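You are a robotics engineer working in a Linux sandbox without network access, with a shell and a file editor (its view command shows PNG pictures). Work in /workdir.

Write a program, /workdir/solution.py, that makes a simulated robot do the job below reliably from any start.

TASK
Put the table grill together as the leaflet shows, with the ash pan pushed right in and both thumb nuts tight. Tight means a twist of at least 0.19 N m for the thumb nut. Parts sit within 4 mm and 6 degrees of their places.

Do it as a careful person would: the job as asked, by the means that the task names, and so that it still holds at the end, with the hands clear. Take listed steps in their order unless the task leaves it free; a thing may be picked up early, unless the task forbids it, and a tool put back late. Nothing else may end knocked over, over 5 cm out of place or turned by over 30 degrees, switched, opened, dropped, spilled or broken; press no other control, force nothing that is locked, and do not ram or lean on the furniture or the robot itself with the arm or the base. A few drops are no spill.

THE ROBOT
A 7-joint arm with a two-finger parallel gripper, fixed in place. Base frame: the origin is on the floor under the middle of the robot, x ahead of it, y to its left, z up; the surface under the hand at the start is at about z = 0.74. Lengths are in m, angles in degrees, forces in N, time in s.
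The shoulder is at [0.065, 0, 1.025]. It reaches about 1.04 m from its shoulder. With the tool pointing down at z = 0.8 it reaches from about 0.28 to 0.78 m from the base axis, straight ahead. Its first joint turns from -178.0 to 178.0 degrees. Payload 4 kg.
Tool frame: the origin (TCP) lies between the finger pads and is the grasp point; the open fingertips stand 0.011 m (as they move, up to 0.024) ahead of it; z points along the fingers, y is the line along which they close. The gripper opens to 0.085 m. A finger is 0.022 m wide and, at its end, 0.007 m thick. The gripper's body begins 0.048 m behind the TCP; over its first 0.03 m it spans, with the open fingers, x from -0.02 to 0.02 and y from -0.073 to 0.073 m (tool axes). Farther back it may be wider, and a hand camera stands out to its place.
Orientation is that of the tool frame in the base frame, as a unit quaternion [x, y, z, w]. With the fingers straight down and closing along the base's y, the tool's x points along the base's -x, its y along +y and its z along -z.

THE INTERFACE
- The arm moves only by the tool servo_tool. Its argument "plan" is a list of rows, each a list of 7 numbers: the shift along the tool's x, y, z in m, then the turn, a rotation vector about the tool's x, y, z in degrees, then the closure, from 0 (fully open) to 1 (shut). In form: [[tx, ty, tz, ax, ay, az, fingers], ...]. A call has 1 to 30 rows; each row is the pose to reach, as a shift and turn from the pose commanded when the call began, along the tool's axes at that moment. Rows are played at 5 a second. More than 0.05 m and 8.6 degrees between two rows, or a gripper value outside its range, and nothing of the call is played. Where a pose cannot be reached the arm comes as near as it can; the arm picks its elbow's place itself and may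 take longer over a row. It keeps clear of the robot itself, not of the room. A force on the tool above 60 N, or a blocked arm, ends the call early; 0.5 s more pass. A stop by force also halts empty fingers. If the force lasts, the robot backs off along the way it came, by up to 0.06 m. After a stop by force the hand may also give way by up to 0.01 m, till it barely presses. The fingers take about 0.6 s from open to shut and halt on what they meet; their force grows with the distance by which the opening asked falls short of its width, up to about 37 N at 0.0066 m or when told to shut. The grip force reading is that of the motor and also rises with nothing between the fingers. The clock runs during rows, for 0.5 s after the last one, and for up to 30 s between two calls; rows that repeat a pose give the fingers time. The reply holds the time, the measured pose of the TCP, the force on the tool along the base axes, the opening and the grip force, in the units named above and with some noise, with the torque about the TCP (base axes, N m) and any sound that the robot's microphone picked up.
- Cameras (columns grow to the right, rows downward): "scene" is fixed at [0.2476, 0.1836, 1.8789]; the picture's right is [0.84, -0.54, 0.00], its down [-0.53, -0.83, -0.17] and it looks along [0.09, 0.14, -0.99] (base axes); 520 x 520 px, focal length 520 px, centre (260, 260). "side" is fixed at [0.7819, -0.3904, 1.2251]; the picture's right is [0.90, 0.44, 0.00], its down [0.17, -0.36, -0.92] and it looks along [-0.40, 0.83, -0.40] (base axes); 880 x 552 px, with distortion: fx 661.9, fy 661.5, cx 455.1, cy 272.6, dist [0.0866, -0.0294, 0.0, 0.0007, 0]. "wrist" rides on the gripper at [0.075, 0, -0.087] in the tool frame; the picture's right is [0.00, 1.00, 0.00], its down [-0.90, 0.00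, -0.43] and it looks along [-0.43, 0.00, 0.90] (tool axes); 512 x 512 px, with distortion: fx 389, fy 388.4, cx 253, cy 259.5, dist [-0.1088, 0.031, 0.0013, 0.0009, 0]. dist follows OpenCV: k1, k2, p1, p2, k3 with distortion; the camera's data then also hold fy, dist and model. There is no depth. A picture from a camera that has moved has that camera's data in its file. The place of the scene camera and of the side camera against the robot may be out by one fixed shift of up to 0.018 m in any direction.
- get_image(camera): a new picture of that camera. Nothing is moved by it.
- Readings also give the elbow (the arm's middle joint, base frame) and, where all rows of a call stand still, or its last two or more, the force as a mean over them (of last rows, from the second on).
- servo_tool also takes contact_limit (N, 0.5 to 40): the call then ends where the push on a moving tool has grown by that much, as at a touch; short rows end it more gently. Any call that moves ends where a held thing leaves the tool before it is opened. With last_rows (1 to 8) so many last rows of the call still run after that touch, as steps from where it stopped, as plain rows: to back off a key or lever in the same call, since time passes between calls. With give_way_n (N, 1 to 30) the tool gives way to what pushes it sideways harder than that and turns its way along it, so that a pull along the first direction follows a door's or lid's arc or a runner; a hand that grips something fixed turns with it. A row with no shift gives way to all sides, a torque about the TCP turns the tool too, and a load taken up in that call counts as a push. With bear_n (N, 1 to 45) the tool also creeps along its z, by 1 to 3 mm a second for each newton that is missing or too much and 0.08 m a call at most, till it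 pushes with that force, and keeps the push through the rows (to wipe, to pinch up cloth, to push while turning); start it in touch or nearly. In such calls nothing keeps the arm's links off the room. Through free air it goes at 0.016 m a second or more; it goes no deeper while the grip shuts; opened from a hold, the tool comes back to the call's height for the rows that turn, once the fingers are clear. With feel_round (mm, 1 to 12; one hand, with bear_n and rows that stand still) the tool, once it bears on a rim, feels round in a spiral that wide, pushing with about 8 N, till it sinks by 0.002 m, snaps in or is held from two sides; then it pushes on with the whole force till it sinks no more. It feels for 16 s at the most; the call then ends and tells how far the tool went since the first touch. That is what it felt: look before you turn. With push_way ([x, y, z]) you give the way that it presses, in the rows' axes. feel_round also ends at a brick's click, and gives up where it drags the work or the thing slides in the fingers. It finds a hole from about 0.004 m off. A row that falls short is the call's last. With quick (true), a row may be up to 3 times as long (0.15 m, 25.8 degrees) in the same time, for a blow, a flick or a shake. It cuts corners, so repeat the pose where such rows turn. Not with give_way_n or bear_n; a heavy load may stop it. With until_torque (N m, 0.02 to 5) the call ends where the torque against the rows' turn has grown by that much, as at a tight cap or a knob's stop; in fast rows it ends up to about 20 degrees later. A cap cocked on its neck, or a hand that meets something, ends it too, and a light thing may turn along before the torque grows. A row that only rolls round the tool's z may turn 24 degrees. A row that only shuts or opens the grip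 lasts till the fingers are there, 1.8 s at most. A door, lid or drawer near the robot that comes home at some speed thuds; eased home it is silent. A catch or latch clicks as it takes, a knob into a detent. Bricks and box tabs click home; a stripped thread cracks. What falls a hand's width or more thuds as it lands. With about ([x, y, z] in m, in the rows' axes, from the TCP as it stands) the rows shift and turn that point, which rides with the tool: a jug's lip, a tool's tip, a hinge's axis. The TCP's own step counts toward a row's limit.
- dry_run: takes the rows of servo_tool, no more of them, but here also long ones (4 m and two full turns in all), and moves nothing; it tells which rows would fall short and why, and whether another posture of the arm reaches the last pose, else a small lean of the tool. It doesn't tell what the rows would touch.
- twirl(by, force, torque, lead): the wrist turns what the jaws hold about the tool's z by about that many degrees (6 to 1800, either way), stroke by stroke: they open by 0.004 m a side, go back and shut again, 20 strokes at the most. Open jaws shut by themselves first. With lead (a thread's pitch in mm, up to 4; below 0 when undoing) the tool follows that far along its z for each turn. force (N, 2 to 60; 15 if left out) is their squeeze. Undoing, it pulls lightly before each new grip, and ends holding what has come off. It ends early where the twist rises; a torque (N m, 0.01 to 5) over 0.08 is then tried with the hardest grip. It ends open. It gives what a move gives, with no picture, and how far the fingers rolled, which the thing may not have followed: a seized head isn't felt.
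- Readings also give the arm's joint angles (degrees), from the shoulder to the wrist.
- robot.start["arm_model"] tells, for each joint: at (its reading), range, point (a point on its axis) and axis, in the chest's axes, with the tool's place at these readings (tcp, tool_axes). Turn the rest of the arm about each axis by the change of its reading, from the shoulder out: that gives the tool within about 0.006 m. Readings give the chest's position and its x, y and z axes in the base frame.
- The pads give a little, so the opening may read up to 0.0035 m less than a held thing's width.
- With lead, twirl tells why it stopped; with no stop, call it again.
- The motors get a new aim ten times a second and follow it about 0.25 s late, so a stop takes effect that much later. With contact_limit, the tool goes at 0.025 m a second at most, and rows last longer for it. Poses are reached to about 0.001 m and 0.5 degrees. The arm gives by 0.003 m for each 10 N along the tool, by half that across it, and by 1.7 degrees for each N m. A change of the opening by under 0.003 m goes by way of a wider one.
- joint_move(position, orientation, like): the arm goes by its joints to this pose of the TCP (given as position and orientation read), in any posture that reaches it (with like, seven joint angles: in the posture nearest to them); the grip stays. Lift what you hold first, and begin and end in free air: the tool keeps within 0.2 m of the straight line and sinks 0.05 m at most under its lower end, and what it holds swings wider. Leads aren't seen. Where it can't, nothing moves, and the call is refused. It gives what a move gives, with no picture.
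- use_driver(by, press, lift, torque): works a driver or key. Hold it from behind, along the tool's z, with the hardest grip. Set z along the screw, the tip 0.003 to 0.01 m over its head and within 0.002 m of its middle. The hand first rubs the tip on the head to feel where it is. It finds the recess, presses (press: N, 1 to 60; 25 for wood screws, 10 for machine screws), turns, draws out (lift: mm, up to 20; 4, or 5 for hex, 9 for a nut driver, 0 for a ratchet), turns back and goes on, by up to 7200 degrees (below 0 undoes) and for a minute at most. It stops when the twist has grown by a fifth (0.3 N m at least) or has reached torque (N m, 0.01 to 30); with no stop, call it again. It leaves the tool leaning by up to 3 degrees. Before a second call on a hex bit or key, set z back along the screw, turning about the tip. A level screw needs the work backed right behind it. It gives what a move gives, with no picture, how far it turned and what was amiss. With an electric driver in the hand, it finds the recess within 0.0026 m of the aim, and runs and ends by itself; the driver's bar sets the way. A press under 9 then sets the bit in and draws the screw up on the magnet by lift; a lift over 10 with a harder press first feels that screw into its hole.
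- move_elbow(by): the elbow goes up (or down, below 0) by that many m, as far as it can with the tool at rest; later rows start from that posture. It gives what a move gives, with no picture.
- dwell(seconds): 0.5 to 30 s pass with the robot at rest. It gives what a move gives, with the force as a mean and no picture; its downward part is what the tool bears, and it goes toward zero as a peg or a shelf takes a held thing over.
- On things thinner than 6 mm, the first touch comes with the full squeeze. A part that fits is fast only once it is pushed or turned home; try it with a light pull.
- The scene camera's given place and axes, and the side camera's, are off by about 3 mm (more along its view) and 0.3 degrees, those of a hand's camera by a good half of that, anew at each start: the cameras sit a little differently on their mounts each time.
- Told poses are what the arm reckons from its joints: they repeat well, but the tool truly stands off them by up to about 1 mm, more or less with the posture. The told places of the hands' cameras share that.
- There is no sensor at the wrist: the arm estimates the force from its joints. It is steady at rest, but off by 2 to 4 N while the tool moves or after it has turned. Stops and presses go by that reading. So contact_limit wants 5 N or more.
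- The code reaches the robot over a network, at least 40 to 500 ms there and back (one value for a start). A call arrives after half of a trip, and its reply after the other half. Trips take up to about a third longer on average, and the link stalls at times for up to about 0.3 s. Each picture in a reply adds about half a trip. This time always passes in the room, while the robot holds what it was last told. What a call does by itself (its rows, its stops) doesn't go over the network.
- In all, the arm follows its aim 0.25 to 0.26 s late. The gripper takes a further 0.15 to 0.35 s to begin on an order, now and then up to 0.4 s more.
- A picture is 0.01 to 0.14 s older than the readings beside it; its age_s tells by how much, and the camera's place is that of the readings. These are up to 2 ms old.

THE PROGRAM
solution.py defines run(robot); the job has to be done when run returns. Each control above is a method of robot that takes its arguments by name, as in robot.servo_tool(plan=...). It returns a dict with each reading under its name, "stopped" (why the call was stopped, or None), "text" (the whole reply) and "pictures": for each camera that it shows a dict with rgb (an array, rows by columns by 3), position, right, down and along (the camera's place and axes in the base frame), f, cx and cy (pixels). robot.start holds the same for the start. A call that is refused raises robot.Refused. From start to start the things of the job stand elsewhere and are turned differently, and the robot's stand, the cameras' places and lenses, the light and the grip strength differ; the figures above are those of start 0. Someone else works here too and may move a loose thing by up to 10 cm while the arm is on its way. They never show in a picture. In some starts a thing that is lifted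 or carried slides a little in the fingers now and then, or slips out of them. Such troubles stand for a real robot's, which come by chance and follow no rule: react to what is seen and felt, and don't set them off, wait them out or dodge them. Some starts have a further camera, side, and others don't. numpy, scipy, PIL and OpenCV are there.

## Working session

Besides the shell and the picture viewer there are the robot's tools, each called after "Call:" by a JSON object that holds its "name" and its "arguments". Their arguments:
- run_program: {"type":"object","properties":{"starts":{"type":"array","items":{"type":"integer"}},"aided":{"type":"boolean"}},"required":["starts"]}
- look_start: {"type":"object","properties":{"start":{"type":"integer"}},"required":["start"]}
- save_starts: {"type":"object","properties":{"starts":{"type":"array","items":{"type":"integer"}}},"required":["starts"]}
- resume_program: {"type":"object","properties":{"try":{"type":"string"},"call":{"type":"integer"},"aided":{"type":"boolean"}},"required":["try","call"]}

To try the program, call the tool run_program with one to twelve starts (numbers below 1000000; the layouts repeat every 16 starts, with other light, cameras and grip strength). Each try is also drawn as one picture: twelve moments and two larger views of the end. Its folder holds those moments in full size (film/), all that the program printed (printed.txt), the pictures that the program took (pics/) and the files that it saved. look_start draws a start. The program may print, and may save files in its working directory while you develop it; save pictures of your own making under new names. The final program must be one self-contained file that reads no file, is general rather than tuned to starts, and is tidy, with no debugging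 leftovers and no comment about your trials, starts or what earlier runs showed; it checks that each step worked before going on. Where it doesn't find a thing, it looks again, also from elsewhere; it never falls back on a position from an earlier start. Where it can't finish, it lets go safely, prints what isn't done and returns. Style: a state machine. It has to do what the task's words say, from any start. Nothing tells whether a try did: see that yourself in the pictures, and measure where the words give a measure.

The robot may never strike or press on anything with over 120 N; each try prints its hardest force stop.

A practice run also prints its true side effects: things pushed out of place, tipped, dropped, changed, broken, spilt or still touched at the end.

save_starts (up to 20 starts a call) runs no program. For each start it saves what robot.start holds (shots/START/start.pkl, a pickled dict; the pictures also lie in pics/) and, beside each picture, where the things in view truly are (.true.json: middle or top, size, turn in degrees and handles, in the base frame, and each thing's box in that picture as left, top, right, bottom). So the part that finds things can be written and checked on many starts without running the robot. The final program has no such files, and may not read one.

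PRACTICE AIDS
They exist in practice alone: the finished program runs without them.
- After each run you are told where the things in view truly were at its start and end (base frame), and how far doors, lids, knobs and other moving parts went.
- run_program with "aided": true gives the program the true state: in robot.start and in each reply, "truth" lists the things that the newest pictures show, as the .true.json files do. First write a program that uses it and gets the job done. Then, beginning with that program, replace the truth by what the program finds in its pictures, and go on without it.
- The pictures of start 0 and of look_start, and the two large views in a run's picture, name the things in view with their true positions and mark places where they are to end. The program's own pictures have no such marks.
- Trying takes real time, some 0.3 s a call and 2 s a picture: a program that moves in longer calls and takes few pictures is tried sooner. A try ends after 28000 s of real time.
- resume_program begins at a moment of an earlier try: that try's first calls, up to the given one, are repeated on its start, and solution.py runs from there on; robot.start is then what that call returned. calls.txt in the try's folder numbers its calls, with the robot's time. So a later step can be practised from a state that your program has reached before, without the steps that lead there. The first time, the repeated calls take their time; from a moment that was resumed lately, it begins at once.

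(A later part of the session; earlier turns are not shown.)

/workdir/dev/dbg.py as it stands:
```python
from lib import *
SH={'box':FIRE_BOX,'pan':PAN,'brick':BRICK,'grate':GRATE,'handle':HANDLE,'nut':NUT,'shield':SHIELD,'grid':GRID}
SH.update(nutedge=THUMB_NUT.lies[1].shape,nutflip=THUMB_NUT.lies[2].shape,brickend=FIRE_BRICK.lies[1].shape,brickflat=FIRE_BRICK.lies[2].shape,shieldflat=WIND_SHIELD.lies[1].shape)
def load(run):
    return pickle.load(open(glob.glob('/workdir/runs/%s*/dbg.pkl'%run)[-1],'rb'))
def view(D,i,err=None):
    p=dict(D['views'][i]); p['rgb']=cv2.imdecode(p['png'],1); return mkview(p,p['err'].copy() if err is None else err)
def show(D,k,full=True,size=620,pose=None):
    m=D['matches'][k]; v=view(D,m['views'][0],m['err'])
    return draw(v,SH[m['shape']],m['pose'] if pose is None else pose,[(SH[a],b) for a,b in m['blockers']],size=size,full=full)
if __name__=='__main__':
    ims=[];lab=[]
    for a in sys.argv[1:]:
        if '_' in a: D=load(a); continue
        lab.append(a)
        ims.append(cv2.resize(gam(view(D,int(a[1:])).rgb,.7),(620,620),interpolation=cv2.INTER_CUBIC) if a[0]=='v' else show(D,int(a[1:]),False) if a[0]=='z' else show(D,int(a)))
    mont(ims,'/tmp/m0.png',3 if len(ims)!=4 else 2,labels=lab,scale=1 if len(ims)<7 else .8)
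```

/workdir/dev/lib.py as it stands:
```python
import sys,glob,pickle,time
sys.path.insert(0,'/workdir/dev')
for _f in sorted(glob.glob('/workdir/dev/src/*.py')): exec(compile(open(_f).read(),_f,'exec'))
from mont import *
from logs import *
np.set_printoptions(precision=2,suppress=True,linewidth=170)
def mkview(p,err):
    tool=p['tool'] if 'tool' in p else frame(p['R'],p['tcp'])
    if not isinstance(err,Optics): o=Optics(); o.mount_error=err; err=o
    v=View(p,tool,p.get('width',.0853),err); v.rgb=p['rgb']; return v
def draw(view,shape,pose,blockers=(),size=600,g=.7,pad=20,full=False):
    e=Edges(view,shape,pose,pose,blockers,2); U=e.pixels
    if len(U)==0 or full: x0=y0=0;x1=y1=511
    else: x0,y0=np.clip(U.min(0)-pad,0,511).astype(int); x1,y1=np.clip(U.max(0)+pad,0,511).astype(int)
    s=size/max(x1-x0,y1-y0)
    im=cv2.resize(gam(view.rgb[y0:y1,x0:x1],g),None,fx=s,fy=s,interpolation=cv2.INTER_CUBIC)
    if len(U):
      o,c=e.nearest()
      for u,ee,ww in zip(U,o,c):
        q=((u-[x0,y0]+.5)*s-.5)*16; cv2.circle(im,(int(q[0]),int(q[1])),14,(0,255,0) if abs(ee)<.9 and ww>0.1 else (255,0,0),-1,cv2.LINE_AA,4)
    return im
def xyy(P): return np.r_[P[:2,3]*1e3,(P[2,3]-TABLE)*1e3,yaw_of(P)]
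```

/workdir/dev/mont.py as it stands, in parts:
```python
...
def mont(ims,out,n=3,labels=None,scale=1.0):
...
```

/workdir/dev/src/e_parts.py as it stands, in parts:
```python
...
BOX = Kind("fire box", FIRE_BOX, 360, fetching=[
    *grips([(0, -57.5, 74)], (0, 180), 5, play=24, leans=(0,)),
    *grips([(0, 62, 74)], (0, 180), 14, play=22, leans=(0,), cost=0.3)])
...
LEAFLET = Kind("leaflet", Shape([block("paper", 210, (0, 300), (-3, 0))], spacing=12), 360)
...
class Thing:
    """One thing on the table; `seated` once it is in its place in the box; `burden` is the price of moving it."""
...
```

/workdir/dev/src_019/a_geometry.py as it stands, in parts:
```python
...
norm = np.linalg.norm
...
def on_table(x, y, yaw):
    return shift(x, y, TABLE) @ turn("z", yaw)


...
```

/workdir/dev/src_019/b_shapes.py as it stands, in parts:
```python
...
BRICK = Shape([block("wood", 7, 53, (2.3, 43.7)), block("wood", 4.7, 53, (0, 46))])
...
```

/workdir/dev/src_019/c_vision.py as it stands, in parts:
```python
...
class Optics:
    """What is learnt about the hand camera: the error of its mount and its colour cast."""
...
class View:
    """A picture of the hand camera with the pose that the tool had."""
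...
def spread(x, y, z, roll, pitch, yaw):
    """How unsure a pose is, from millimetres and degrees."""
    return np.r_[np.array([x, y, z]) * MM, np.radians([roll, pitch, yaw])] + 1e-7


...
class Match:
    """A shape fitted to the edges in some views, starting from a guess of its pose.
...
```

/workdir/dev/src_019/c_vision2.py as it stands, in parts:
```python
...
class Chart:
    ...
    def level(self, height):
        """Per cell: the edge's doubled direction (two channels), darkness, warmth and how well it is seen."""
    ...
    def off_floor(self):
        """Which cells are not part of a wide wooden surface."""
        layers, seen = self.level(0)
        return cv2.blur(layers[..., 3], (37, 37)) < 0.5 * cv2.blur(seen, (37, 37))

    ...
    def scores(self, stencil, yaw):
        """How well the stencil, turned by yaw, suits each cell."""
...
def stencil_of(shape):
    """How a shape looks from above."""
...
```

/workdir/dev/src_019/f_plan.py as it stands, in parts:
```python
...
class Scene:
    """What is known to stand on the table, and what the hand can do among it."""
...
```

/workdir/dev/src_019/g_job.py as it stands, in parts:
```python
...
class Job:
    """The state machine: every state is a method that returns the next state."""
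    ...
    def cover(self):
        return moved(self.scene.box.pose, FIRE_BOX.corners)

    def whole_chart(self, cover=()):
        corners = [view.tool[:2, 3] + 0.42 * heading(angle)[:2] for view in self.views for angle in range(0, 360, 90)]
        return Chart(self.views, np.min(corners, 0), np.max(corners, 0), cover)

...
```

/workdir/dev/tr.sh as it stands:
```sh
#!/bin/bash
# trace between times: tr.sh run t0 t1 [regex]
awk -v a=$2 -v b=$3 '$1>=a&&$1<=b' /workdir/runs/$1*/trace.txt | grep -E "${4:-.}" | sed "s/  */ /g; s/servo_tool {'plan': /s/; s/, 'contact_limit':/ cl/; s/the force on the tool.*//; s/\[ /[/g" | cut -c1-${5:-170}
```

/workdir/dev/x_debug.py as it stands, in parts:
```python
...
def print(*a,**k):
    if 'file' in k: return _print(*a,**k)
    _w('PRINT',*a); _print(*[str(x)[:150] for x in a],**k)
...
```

```bash
cd /workdir/dev; ./tr.sh 019_start73 744 850 "STATE (fetch|set)|view|#" 190 | cut -c1-150; python3 dbg.py 019_start73 v60 v61 v62 v63 v64 v65 v66 v67 v68
```

```text
 744.4 #273 s18} p [212.5 487.3 1009.4] F [-2. 0. -1.5] T-0.04 w85.2 g0 q [-27 74 77 58] | 
 744.4 view 60 
 744.4 STATE fetch thumb nut place None grip (0, 26)
 748.3 #275 s1} p [212.5 487.3 1009.5] F [-2. 0.1 -1.4] T-0.06 w42.0 g0 q [-27 74 77 58] | 
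 751.8 #276 s14} p [266. 494.4 852.1] F [-1.1 -1. -2.1] T0.05 w42.0 g0 q [-12 69 74 17] | 
 751.8 view 61 
 751.8 STATE fetch thumb nut place None grip (-12, 26)
 755.5 #278 s1} p [266. 494.4 852.3] F [-0.9 -1.7 -2.1] T0.08 w46.1 g0 q [-12 69 74 17] | 
 759.9 #279 s18} p [197. 465.2 826.2] F [-2.2 -2.2 -2.6] T0.15 w46.1 g0 q [-10 106 60 33] | 
 759.9 view 62 
 762.5 #281 s4} p [224. 467.6 801.1] F [-2.4 -1.7 -2.1] T0.13 w46.1 g0 q [-8 106 56 31] | 
 765.7 #282 s13 cl 7.0} p [259.3 471.4 767.1] F [-1.8 -0.8 0. ] T0.08 w46.1 g0 q [-5 106 51 29] | 
 766.8 #283 s2} p [258.1 472.7 766.3] F [-0.1 -1.2 0.2] T-0.09 w46.1 g0 q [-5 105 51 28] | 
 767.9 #284 s2} p [259.3 470.7 765.9] F [0.1 0.2 -1.1] T0.03 w46.1 g0 q [-5 106 50 28] | 
 768.9 #285 s2} p [259. 471.6 766.9] F [0.6 -0.2 -1.9] T0.00 w46.1 g0 q [-5 106 50 28] | 
 770.2 #286 s1} p [258.9 471.7 766.9] F [1. -0.2 -1.6] T-0.13 w26.4 g28 q [-5 106 50 28] | 
 772.1 #287 s6} p [258.9 471.7 803.7] F [0. -0.2 -1.1] T0.04 w26.4 g28 q [-6 106 53 33] | 
 772.1 view 63 
 772.1 STATE set_aside thumb nut place None grip (-45, 26)
 779.9 #289 s26} p [254.9 526.3 796.2] F [-1. 3. -1.] T0.12 w26.0 g28 q [-48 59 75 110] | 
 779.9 view 64 
 781.6 #291 s3} p [254.5 526.1 778.1] F [-1.9 2.2 -1.2] T-0.03 w26.0 g28 q [-48 59 74 111] | 
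 783.6 #292 s7 cl 6.0} p [254.1 525.8 765.6] F [0.9 1.7 0.9] T0.22 w26.0 g28 q [-48 59 73 111] | 
 784.9 #293 s1} p [253.9 525.8 764.5] F [0.8 1.3 0.4] T0.20 w46.1 g0 q [-48 59 74 112] | 
 786.8 #294 s6} p [291.6 521.8 806.4] F [-6.5 9. -2.6] T-0.06 w45.2 g0 q [-48 52 82 111] | 
 786.8 STATE fetch thumb nut place None grip (-45, 26)
 789.1 #295 s1} p [292.2 521.7 807.1] F [-5.6 8.6 -0.4] T0.12 w45.2 g0 q [-48 52 82 111] | 
 791.2 #296 move_elbow {'by': 0.2} p [292.8 521.7 807.8] F [-3.5 8.5 0.2] T0.12 w45.6 g0 q [-13 52 86 128] | out of reach, approached as far as the ar
 796.3 #297 s22} p [162.1 539.7 827.2] F [1.5 -2.2 1. ] T0.42 w46.1 g0 q [24 76 65 58] | heard: thud
 796.3 view 65 
 798.9 #299 s4} p [183.2 537.7 802.5] F [1.8 -3.6 0.7] T0.54 w46.1 g0 q [24 79 60 59] | 
 802.1 #300 s13 cl 7.0} p [218.7 532.4 767.1] F [-0.3 1.7 0.6] T-0.17 w46.1 g0 q [25 81 54 58] | 
 804.1 #301 s1} p [218.6 532.7 766.9] F [-0.2 0.9 1. ] T0.00 w25.7 g28 q [25 81 54 58] | 
 806.0 #302 s6} p [218.9 532.6 804.1] F [-0.9 0.5 -0.8] T0.03 w25.7 g28 q [25 81 56 60] | 
 806.0 view 66 
 806.0 STATE set_aside thumb nut place None grip (-45, 26)
 814.4 #304 s30} p [223.6 534.7 804.7] F [3.4 1.7 -0.4] T-0.43 w25.7 g28 q [64 72 66 -74] | 
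 816.2 #305 s6} p [225.1 533.4 795.3] F [2.8 2.6 -0.7] T-0.54 w25.7 g28 q [69 71 69 -90] | 
 816.2 view 67 
 817.8 #307 s3} p [224.9 533.6 778.2] F [3.1 2.2 0.8] T-0.48 w25.7 g28 q [68 71 67 -90] | 
 819.9 #308 s7 cl 6.0} p [225.2 534. 766.5] F [0. 1.1 1.5] T0.20 w25.7 g28 q [67 72 66 -91] | 
 821.2 #309 s1} p [225.4 533.4 764.6] F [-0.1 -0.9 -1.4] T0.14 w46.1 g0 q [67 71 66 -91] | 
 823.0 #310 s6} p [187.4 547.4 809.5] F [0.8 -0.9 -1.2] T0.13 w46.1 g0 q [68 67 74 -93] | 
 823.0 STATE fetch thumb nut place 1 grip (-45, 26)
 824.4 #311 s1} p [187.5 547.3 809.3] F [0.7 -1.2 -1.4] T0.10 w42.0 g0 q [68 67 74 -93] | 
 827.1 #312 move_elbow {'by': 0.2} p [187.4 547.4 809.5] F [-0.8 -0.3 -1.8] T0.15 w42.0 g0 q [19 66 73 -124] | out of reach, approached as far as the 
 831.6 #313 s19} p [236.5 529. 856.1] F [-0.8 0.8 -0.3] T0.12 w42.0 g0 q [-22 77 60 -14] | 
 831.6 view 68 
 834.8 #315 s4} p [237.5 529.6 820.4] F [-0.8 -1.6 0.8] T0.13 w42.0 g0 q [-22 79 56 -16] | 
 838.1 #316 s13 cl 7.0} p [238. 530.2 770.8] F [-0.4 0.1 -0.8] T0.07 w42.0 g0 q [-20 81 50 -17] | 
 840.0 #317 s1} p [237.9 530.1 770.4] F [-0.6 0.4 -0.3] T0.12 w25.7 g27 q [-20 81 50 -17] | 
 841.9 #318 s6} p [237.9 529.7 808.7] F [-1.3 1.7 -1.5] T-0.07 w25.7 g28 q [-22 80 54 -16] | 
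 841.9 view 69 
 847.6 #320 s22} p [361.6 412.2 906.7] F [-2.2 1.4 -0.7] T-0.03 w25.7 g27 q [-38 84 65 54] | 
 847.6 view 70 
 849.7 #322 s4} p [361.8 411.2 936.8] F [-2.6 2.3 -1.7] T0.01 w25.7 g28 q [-39 82 69 56] | 
```

View /tmp/m0.png

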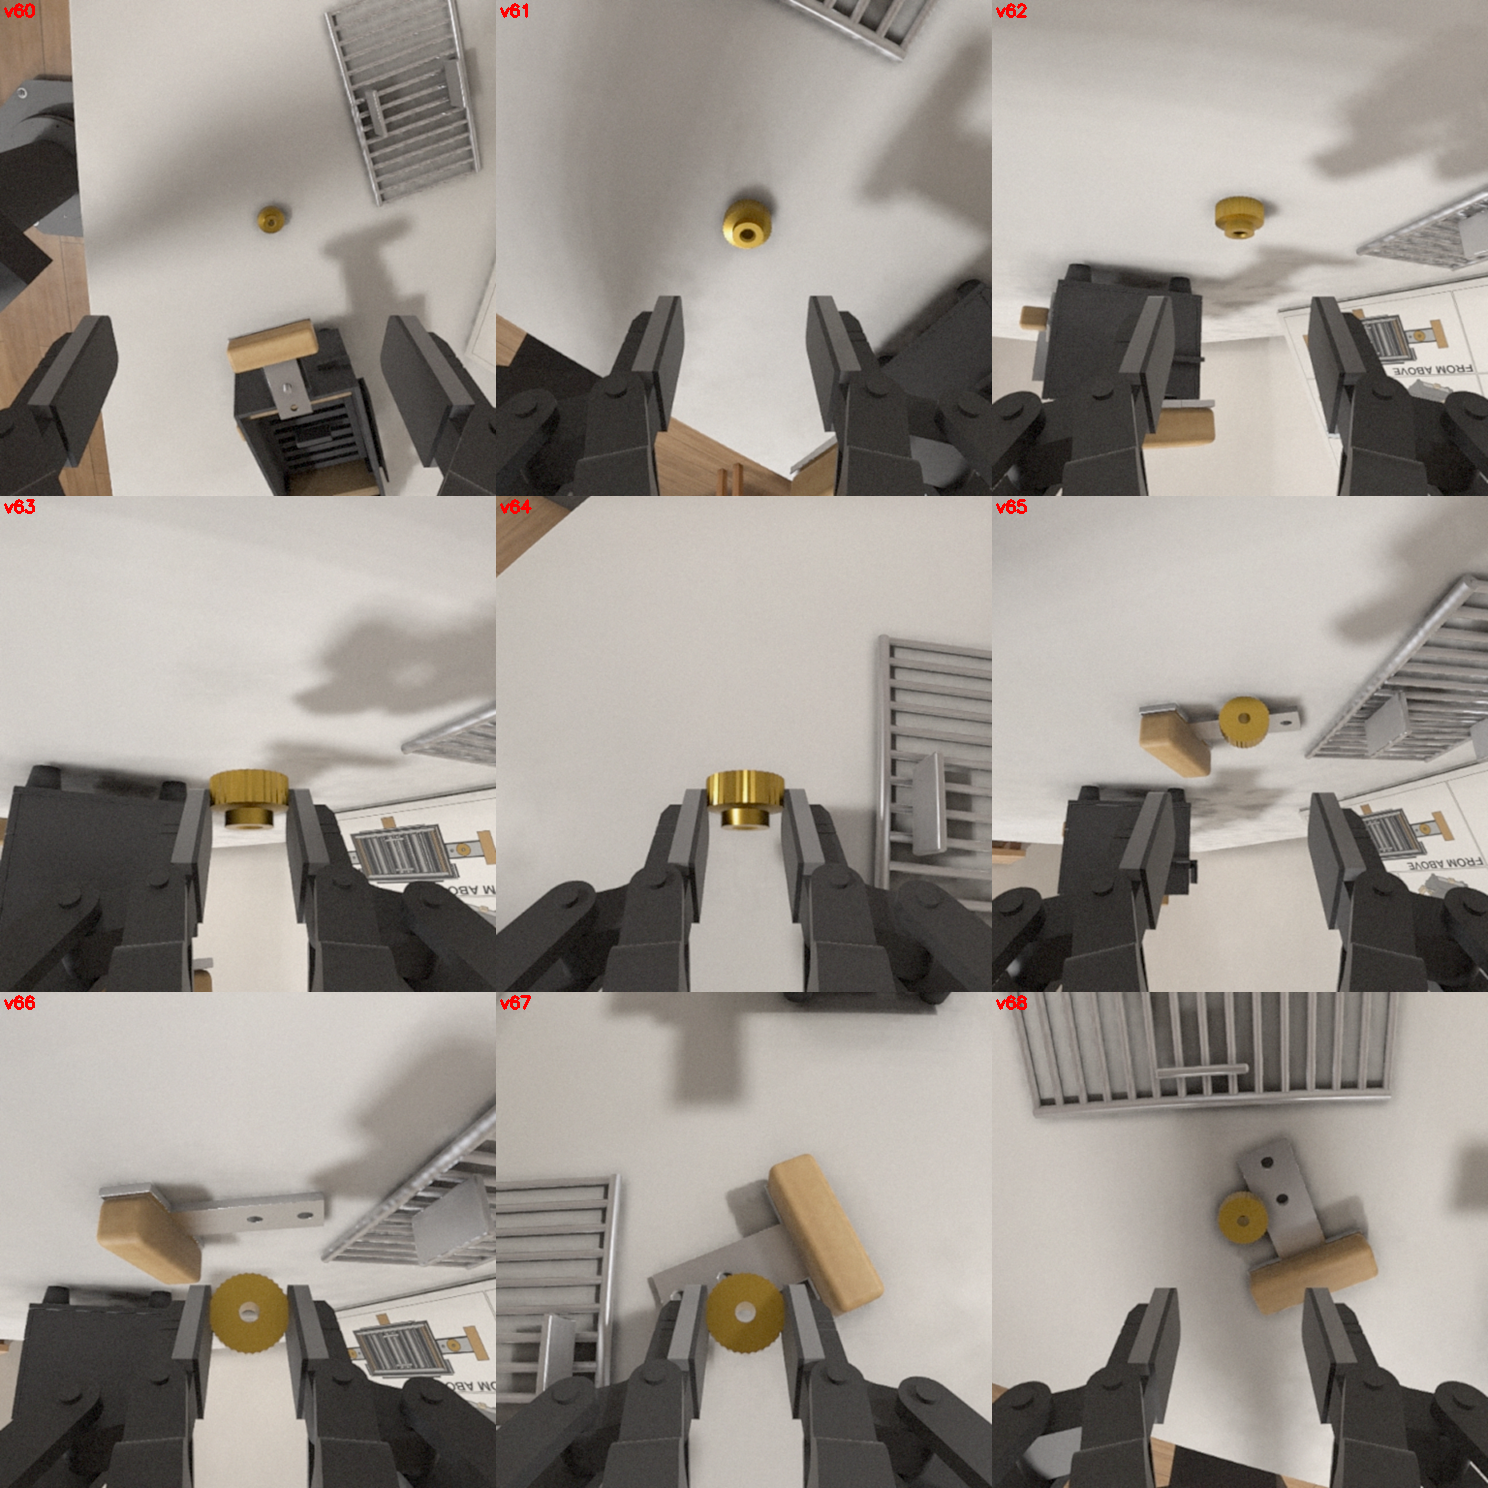

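```bash
cd /workdir/dev; ./tr.sh 019_start74 384 425 "STATE (fetch|set|seek)|view|#|merit" 190 | cut -c1-170 | head -40;  ./tr.sh 019_start69 49 88 "STATE|merit (0\.[6-9]|1\.)" 170; ./tr.sh 019_start69 128 143 "STATE|merit (0\.[6-9]|1\.)" 170;  ./tr.sh 019_start69 212 254 "STATE|merit (0\.[6-9]|1\.)|view" 170
```

```text
 384.9 #160 s1} p [524.5 376.5 884.8] F [0.7 1.9 -0.7] T-0.28 w84.8 g0 q [-7 65 68 19] | 
 384.9 view 38 
 384.9 STATE fetch handle place 0 grip (0, 8)
 386.9 #162 s1} p [524.5 376.5 884.9] F [0.6 2.2 -0.8] T-0.27 w84.8 g0 q [-7 65 68 19] | 
 391.7 #163 s20} p [366.7 284.2 846.8] F [0.2 -0.8 1.9] T-0.11 w84.8 g0 q [10 106 48 -57] | 
 391.7 view 39 
 391.7 match 162 handle v [39] q0.75 n163 merit 1.16 d [2.67 1.89 -0. -0. 0. 3.29] at [375.85 277.43 740. 140.43]
 394.2 #165 s4} p [361.1 289.2 812.1] F [1.8 -0.7 3.5] T-0.06 w84.8 g0 q [8 109 42 -55] | 
 397.5 #166 s13 cl 7.0} p [354.8 295.2 762.9] F [-1. 1.2 -0.6] T0.03 w84.8 g0 q [6 110 35 -52] | 
 398.7 #167 s2} p [353.6 296.3 764.2] F [0.5 1.3 -1. ] T0.12 w84.8 g0 q [5 111 34 -52] | 
 399.8 #168 s2} p [354.3 295.6 762.7] F [0.7 2.3 -0.4] T0.07 w84.8 g0 q [6 110 35 -52] | 
 401.8 #169 s1} p [354.2 295.4 762.9] F [-0.1 2.8 -0.2] T0.08 w70.1 g21 q [6 110 35 -52] | 
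 403.9 #170 s6} p [353. 295.7 799.4] F [-1.3 1.3 -2.9] T0.06 w70.1 g21 q [7 109 40 -55] | 
 403.9 view 40 
 407.2 #172 s30} p [364.4 299.2 925.5] F [-1.3 1. -1.1] T0.06 w0.0 g17 q [10 100 60 -58] | stopped in row 10: the held thing left the tool; the command 
 408.7 #173 s1} p [364.4 299.1 925.4] F [-0.9 0.7 -1.6] T0.07 w85.1 g0 q [10 100 60 -58] | 
 410.6 #174 s6} p [371.8 293.4 975.2] F [-1.4 1.4 -0.9] T0.14 w85.1 g0 q [10 94 69 -59] | 
 410.6 STATE seek handle place 0 grip (-12, 70)
 411.6 #175 s1} p [371.6 293.5 974.9] F [-0.8 1.3 -0.6] T0.14 w85.1 g0 q [10 94 69 -59] | 
 417.0 #176 s23} p [381.7 302.9 1010.3] F [-0.1 1.8 -3.8] T-0.32 w85.1 g0 q [-18 88 72 62] | 
 417.0 view 41 
 417.0 match 165 handle v [41] q0.40 n171 merit 0.55 d [-0.28 1.44 0. -0. -0. -1.73] at [310.07 320.71 740. -78.87]
 417.0 match 166 handle v [41] q0.13 n187 merit 0.30 d [0.49 2.42 0. 0. -0. -0.18] at [370.32 138.22 740. -128.75]
 423.2 #178 s22} p [398.2 270. 1009.3] F [-1.7 0.4 -2.2] T-0.03 w85.1 g0 q [10 91 70 -64] | 
 423.2 view 42 
 423.2 match 167 handle v [41, 42] q0.35 n318 merit 0.51 d [-1.78 -1.48 0. -0. -0. -1.57] at [310.2 320.81 740. -78.71]
 423.2 match 168 handle v [42, 41] q0.05 n297 merit 0.20 d [1.26 -3.28 0. 0. -0. -0.92] at [459.55 295.38 740. 67.65]
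 49.9 STATE take_stock place None grip 
 49.9 match 17 pan v [5, 4, 3] q0.54 n903 merit 1.01 d [-1.28 -0.33 0. 0. -0. -2.41] at [586.18 -176.46 740. -14.21]
 49.9 match 19 grate v [10, 2, 1] q0.53 n1673 merit 1.03 d [-0.69 0.07 0. 0. -0. -2.02] at [551.5 422.9 740. 93.98]
 49.9 match 20 grate v [10, 2, 1] q0.35 n1698 merit 0.63 d [4.62 1.74 0. -0. 0. 0.29] at [681.76 396.22 740. 90.29]
 49.9 match 21 handle v [6, 5, 4] q0.63 n527 merit 1.04 d [-1.72 -2.21 0. -0. -0. 4.18] at [424.96 -179.22 740. -72.97]
 49.9 match 22 handle v [1, 2, 0] q0.51 n482 merit 0.92 d [-1.01 1.8 0. -0. -0. -2.37] at [423.02 461.59 740. 134.77]
 49.9 match 24 nut v [9, 7, 10] q0.69 n267 merit 0.91 d [1.59 -1.68 -0. 0. 0. 3.9 ] at [565.09 13.92 740. 3.9 ]
 49.9 match 25 nut v [8, 7, 9] q0.69 n319 merit 0.86 d [0.03 -1.65 -0. 0. -0. 2.64] at [595.53 273.95 740. 2.64]
 49.9 match 27 brick v [1, 0, 2] q0.61 n334 merit 0.99 d [3.14 1.04 0. 0. 0. 0.61] at [454.43 617.12 740. 9.61]
 49.9 match 29 shield v [4, 7, 3] q0.43 n960 merit 0.71 d [-0.26 2.05 0. -0. -0. -0.72] at [737.59 -101.19 740. 104.51]
 49.9 match 31 grid v [10, 2, 1] q0.42 n1851 merit 0.70 d [1.11 -0.5 -0. 0. -0. -0.03] at [684. 412.71 740. 89.97]
 87.7 match 32 brick v [12, 1, 11] q0.55 n510 merit 0.93 d [10.42 -0.14 0. -0. -0. 0.51] at [453.81 617.09 740. 9.51]
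 87.7 STATE choose place None grip 
 87.7 STATE arrange place None grip 
 87.7 STATE plan_step place None grip 
 87.7 STATE fetch ash pan place 0 grip 
 128.8 STATE recover ash pan place 0 grip (-18, 28)
 132.8 STATE seek ash pan place 0 grip (-18, 28)
 142.1 match 43 pan v [20] q0.57 n324 merit 1.08 d [-3.32 -2.48 0. -0. -0. 3. ] at [583.78 -190.8 740. -14.7 ]
 142.1 STATE choose ash pan place 0 grip (-18, 28)
 142.1 STATE arrange ash pan place 0 grip (-18, 28)
 142.1 STATE plan_step ash pan place 0 grip 
 142.1 STATE fetch ash pan place 0 grip 
 212.3 STATE inspect ash pan place 0 grip (-18, 28)
 214.2 view 25 
 214.2 STATE choose ash pan place 0 grip (-18, 28)
 214.2 STATE plan_step ash pan place 0 grip (-18, 28)
 214.2 STATE recover fire brick place 0 grip (-18, 28)
 246.8 STATE seek fire brick place 0 grip (-18, 28)
 253.0 view 26 
 253.0 match 84 brick v [26] q0.64 n158 merit 0.77 d [-0.74 0.69 -0. 0. -0. 0.13] at [453.59 617.68 740. 9.74]
 253.0 match 85 brick v [26] q0.19 n160 merit 0.65 d [-2.4 -0.21 -0. -0. -0. 0.56] at [440.09 616.54 740. 9.56]
 253.0 STATE choose fire brick place 0 grip (-18, 28)
 253.0 STATE plan_step fire brick place 0 grip (-18, 28)
 253.0 STATE recover fire brick place 0 grip (-18, 28)
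```

```bash
cd /workdir/dev; ./tr.sh 019_start69 49 88 "match.*brick" 170; ./tr.sh 019_start69 240 400 "merit" 170 | head -20;  python3 dbg.py 019_start74 z165 v41 v43 019_start69 v3 v4 v5 84 v12 32
```

```text
 49.9 match 27 brick v [1, 0, 2] q0.61 n334 merit 0.99 d [3.14 1.04 0. 0. 0. 0.61] at [454.43 617.12 740. 9.61]
 49.9 match 28 brick v [8, 9, 4] q0.25 n448 merit 0.53 d [2.6 1.63 0. 0. 0. 1.34] at [384.68 6.4 740. 172.34]
 87.7 match 32 brick v [12, 1, 11] q0.55 n510 merit 0.93 d [10.42 -0.14 0. -0. -0. 0.51] at [453.81 617.09 740. 9.51]
 87.7 match 33 brick v [8, 9, 4] q0.25 n448 merit 0.53 d [2.6 1.63 0. 0. 0. 1.34] at [384.68 6.4 740. 172.34]
 253.0 match 84 brick v [26] q0.64 n158 merit 0.77 d [-0.74 0.69 -0. 0. -0. 0.13] at [453.59 617.68 740. 9.74]
 253.0 match 85 brick v [26] q0.19 n160 merit 0.65 d [-2.4 -0.21 -0. -0. -0. 0.56] at [440.09 616.54 740. 9.56]
 253.0 match 86 brickend v [26] q0.18 n178 merit 0.57 d [4.45 -7.39 -0. 0. 0. -0.54] at [388.51 529.49 740. 134.46]
 253.0 match 87 brickend v [26] q0.15 n178 merit 0.46 d [1.95 0.13 0. -0. 0. 4.59] at [436.39 601.25 740. 4.59]
 253.0 match 88 brickflat v [26] q0.48 n119 merit 0.55 d [-1.65 1.14 0. 0. 0. -0.16] at [312.79 682.26 740. -0.16]
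 253.0 match 89 brickflat v [26] q0.34 n177 merit 0.46 d [-1.85 1.44 -0. 0. 0. 0.01] at [312.59 546.56 740. 0.01]
 280.5 match 90 brick v [27] q0.61 n158 merit 0.81 d [0.05 -0.17 -0. 0. -0. -0.14] at [453.68 617.52 740. 9.6 ]
 280.5 match 91 brick v [27] q0.26 n177 merit 0.55 d [-1.19 0.31 0. -0. -0. 0.05] at [328.41 541.99 740. 0.05]
 280.5 match 92 brickend v [27] q0.15 n178 merit 0.52 d [3.15 -4.37 -0. 0. 0. -0.28] at [386.45 526.99 740. 134.72]
 280.5 match 93 brickend v [27] q0.21 n157 merit 0.49 d [-5.14 -3.87 0. 0. -0. 0.15] at [328.45 577.81 740. 0.15]
 280.5 match 94 brickflat v [27] q0.41 n177 merit 0.53 d [-0.88 -0.8 -0. 0. 0. -0.15] at [312.72 576.87 740. -0.15]
 280.5 match 95 brickflat v [27] q0.11 n142 merit 0.26 d [-0.25 -3.38 -0. 0. 0. 0.55] at [462.84 622.52 740. 26.27]
 309.9 match 96 brick v [28] q0.60 n158 merit 0.80 d [-0.04 -0.02 -0. 0. 0. 0.07] at [453.65 617.49 740. 9.67]
 309.9 match 97 brick v [28] q0.28 n177 merit 0.55 d [-1.24 -1.92 -0. 0. 0. -0.07] at [328.44 515.59 740. -0.07]
 309.9 match 98 brickend v [28] q0.14 n178 merit 0.51 d [3.31 -4.73 -0. 0. 0. -0.52] at [386.68 527.2 740. 134.48]
 309.9 match 99 brickend v [28] q0.22 n157 merit 0.50 d [-5.21 -2.48 0. -0. -0. 0.82] at [328.47 579.04 740. 0.82]
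 309.9 match 100 brickflat v [28] q0.41 n177 merit 0.53 d [-0.93 -0.67 -0. 0. 0. -0.11] at [312.75 576.84 740. -0.11]
 309.9 match 101 brickflat v [28] q0.16 n148 merit 0.31 d [-4.85 -4.1 -0. 0. -0. -0.95] at [459.09 619.72 740. 24.76]
 337.6 match 102 brick v [29] q0.57 n158 merit 0.77 d [0.13 0.04 -0. 0. -0. -0. ] at [453.77 617.55 740. 9.67]
 337.6 match 103 brick v [29] q0.26 n177 merit 0.54 d [1.07 -1.1 -0. -0. 0. -0.12] at [330.72 540.39 740. -0.12]
```

View /tmp/m0.png

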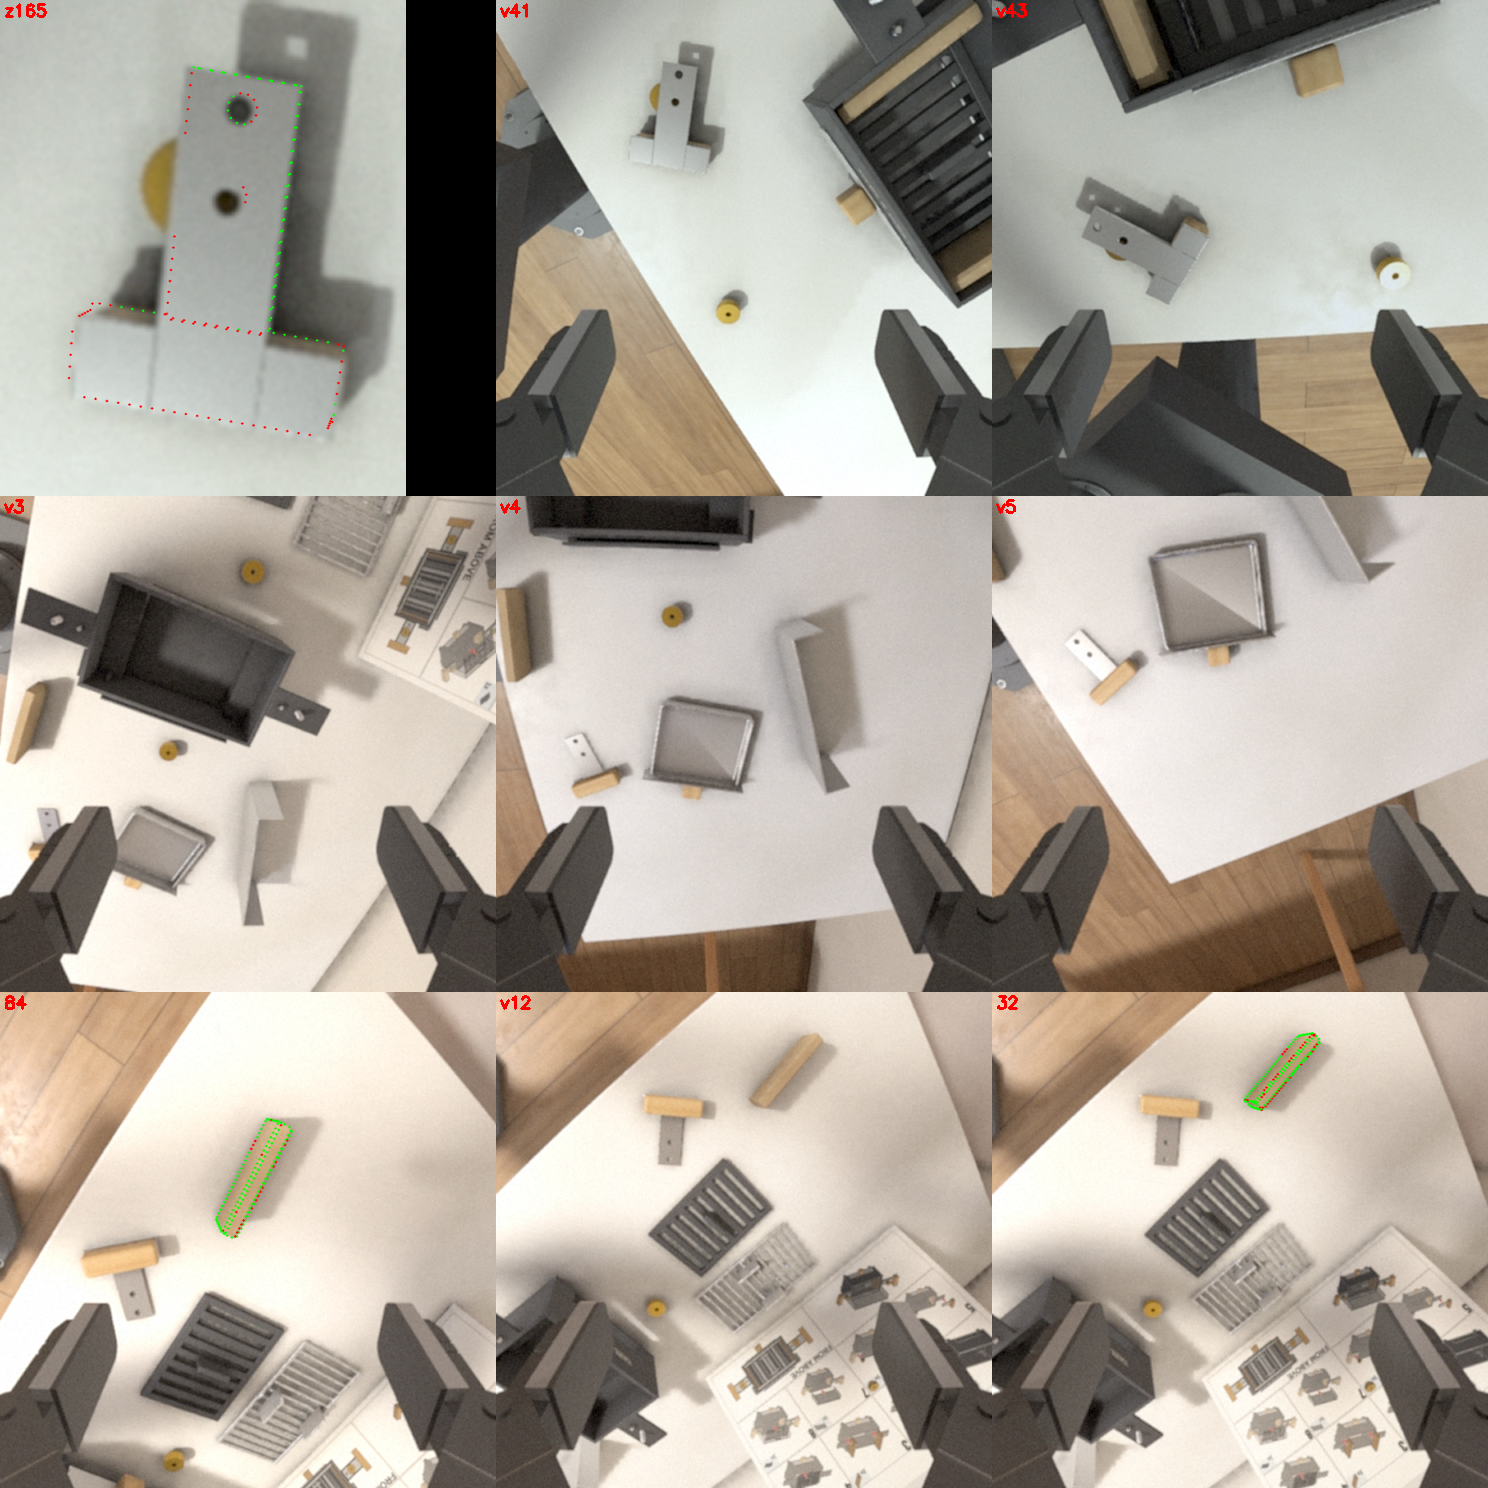

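```bash
cd /workdir/dev; ./tr.sh 019_start68 1043 1090 "#|merit (0\.[6-9]|1\.)" 150 | head -24; ./tr.sh 019_start135 244 272 "#|merit (0\.[6-9]|1\.)" 150; cat > t22.py <<'EOF'
from dbg import *
def views_of(D,ids,err):
    op=Optics(); op.mount_error=err.copy(); V={}
    for j in sorted(set(ids)|set(range(11))):
        p=dict(D['views'][j]); p['rgb']=cv2.imdecode(p['png'],1); V[j]=View(p,p['tool'],p['width'],op); V[j].rgb=p['rgb']; V[j].id=j
    return [V[j] for j in ids]
def job_of(D,n=11):
    J=Job.__new__(Job); J.scene=Scene(); J.views=views_of(D,range(n),[m for m in D['matches'] if m['state']=='take_stock'][0]['err'])
    box=J.scene.box=Thing(BOX,[m for m in D['matches'] if m['state']=='calibrate'][-2]['pose']); box.seated=True
    J.scene.things=[box]+[Thing(LEAFLET,P) for n,P,s in D['things'] if n=='leaflet']; J.sweep=lambda *a:[]
    return J
if __name__=='__main__':
    D=load('019_start69'); J=job_of(D); c=J.whole_chart(J.cover())
    sc=c.scores(stencil_of(BRICK),173); i,j=np.unravel_index(norm(c.cells-[.376,.007],axis=2).argmin(),sc.shape)
    print(sc[i-2:i+3,j-5:j+6]); print(c.off_floor[i-2:i+3,j-5:j+6]*1)
    for ids in ([8,9,4],[3,4,2],[8],[9],[4],[3]):
        m=Match(BRICK,on_table(.376,.007,173),[J.views[k] for k in ids],spread(4,4,0,0,0,3)); print(ids,m.quality,m.count,xyy(m.pose))
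    L=c.level(0.042)[0]
    mont([draw(J.views[k],BRICK,m.pose,full=True) for k in (8,9,4)]+[(np.clip(np.dstack([L[...,3],c.off_floor*.5,sc]),0,1)*255).astype(np.uint8)],'/tmp/m0.png',2)
EOF
python3 t22.py
```

```text
1043.0 #284 s1} p [652.2 109. 966.3] F [-1.5 -0.8 3.8] T-0.23 w85.2 g0 q [-29 64 75 100] | 
1046.4 #286 s1} p [652.2 109. 966.3] F [-1.4 -1.4 3.5] T-0.17 w19.5 g0 q [-29 64 75 100] | 
1053.4 #287 s30} p [664. 379.2 965.3] F [-0.1 0.1 2.9] T-0.09 w19.5 g0 q [6 28 87 -110] | 
1056.6 #288 s10} p [674.4 421. 855.9] F [-0.8 0.5 2.4] T-0.23 w19.5 g0 q [7 31 75 -133] | 
1056.6 match 280 grid v [60] q0.60 n602 merit 1.02 d [-0.11 -0.28 0. -0. -0. 1.26] at [715.85 433.04 740. 74.39]
1061.7 #290 s4} p [676.8 428.6 823.2] F [-1.7 -1.8 1.7] T-0.35 w19.5 g0 q [7 31 72 -133] | 
1065.2 #291 s13 cl 7.0} p [678.7 437.3 773.4] F [-0.5 -0.2 0.8] T0.22 w19.5 g0 q [7 30 69 -133] | 
1066.5 #292 s2} p [680.5 437.7 772.9] F [0.5 -0.3 -0.2] T0.17 w19.5 g0 q [7 29 69 -133] | 
1067.9 #293 s2} p [679.6 438.7 774.9] F [0.7 0.3 0.6] T0.29 w19.5 g0 q [7 29 69 -133] | 
1069.2 #294 s2} p [679.3 437.3 772.6] F [-0.4 1.3 0.8] T0.17 w19.5 g0 q [7 30 69 -133] | 
1070.9 #295 s1} p [679.3 437.3 772.8] F [-1. 1.5 0.4] T0.19 w0.0 g33 q [7 30 69 -133] | 
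1072.4 #296 s1} p [679.3 437.3 772.8] F [-0.7 1.5 0.7] T0.15 w20.1 g0 q [7 30 69 -133] | 
1074.5 #297 s6} p [676.6 427.3 822.2] F [1.8 3.1 -0.5] T0.23 w20.1 g0 q [7 31 72 -132] | 
1076.5 #298 s1} p [676.5 427. 821.6] F [1.5 2.9 0.1] T0.22 w85.2 g0 q [7 31 72 -132] | 
1083.5 #299 s30} p [641.7 404.8 998.7] F [0.3 2.3 0.5] T0.12 w85.2 g0 q [-18 42 75 25] | 
1085.8 #300 s7} p [648.6 411.1 1000.7] F [1.1 1.1 -0.4] T0.05 w85.2 g0 q [-24 41 75 60] | 
1085.8 match 281 grid v [61] q0.71 n641 merit 1.07 d [0.62 -0.31 0. -0. 0. 0.83] at [720.33 345.54 740. 73.96]
 244.8 #101 s17} p [332.7 339.7 939.9] F [2.8 0.3 -0.8] T0.09 w85.0 g0 q [2 98 59 -28] | 
 247.1 #103 s1} p [332.7 339.6 939.8] F [3.6 0.3 -0.6] T0.10 w24.6 g0 q [2 98 59 -28] | 
 250.9 #104 s16} p [155.8 618.3 860.4] F [1.9 0.8 -1.3] T0.09 w24.6 g0 q [-1 59 69 -55] | 
 250.9 match 122 grate v [28] q0.69 n584 merit 1.20 d [-0.12 0.04 -0. -0. -0. 2. ] at [156.22 618.71 740. 116. ]
 255.7 #106 s4} p [156.2 619.1 824.2] F [1.6 1.5 -1.9] T0.09 w24.6 g0 q [0 61 65 -55] | 
 258.9 #107 s13 cl 7.0} p [156.4 618.4 774.6] F [0.7 -0.6 0.1] T0.18 w24.6 g0 q [0 64 58 -55] | 
 260.3 #108 s1} p [156.4 618.4 774.6] F [1.2 -1. 0.5] T0.20 w0.0 g32 q [0 64 58 -55] | 
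 261.5 #109 s1} p [156.4 618.4 774.6] F [1.2 -0.9 0.3] T0.16 w24.2 g0 q [0 64 58 -55] | 
 263.3 #110 s6} p [156.3 618.8 825. ] F [-0.3 -2.6 -1. ] T-0.14 w24.2 g0 q [-1 62 64 -55] | 
 264.9 #111 s1} p [156.3 618.7 824.6] F [-0.9 -2.8 -1.5] T-0.11 w85.0 g0 q [-1 62 64 -55] | 
 270.8 #112 s26} p [138.5 628.4 1010.4] F [-0.5 2.7 -0.3] T0.08 w85.0 g0 q [-23 36 95 62] | 
 270.8 match 123 grate v [29] q0.75 n583 merit 1.27 d [1.62 0.38 -0. 0. -0. -1.04] at [123.08 535.92 740. 118.96]
[[0.28 0.27 0.25 0.28 0.36 0.44 0.37 0.4  0.4  0.34 0.3 ]
 [0.29 0.3  0.29 0.32 0.42 0.53 0.46 0.46 0.46 0.37 0.33]
 [0.25 0.28 0.26 0.27 0.38 0.55 0.51 0.51 0.53 0.45 0.39]
 [0.19 0.22 0.21 0.19 0.27 0.45 0.43 0.43 0.51 0.42 0.37]
 [0.18 0.19 0.18 0.16 0.21 0.39 0.4  0.37 0.47 0.4  0.34]]
[[1 1 1 1 1 1 1 1 1 1 1]
 [1 1 1 1 1 1 1 1 1 1 1]
 [1 1 1 1 1 1 1 1 1 1 1]
 [1 1 1 1 1 1 1 1 1 1 1]
 [1 1 1 1 1 1 1 1 1 1 1]]
[8, 9, 4] 0.469441422076435 435 [374.81   5.87   0.   172.32]
[3, 4, 2] 0.5860681208384426 410 [375.44   6.19   0.   171.95]
[8] 0.40109510100727397 176 [374.55   5.28  -0.   172.15]
[9] 0.5209929195320893 111 [374.56   5.39  -0.   172.35]
[4] 0.6187636124579917 147 [375.27   6.83  -0.   172.39]
[3] 0.6029842921875948 177 [375.42   5.56  -0.   171.9 ]
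```

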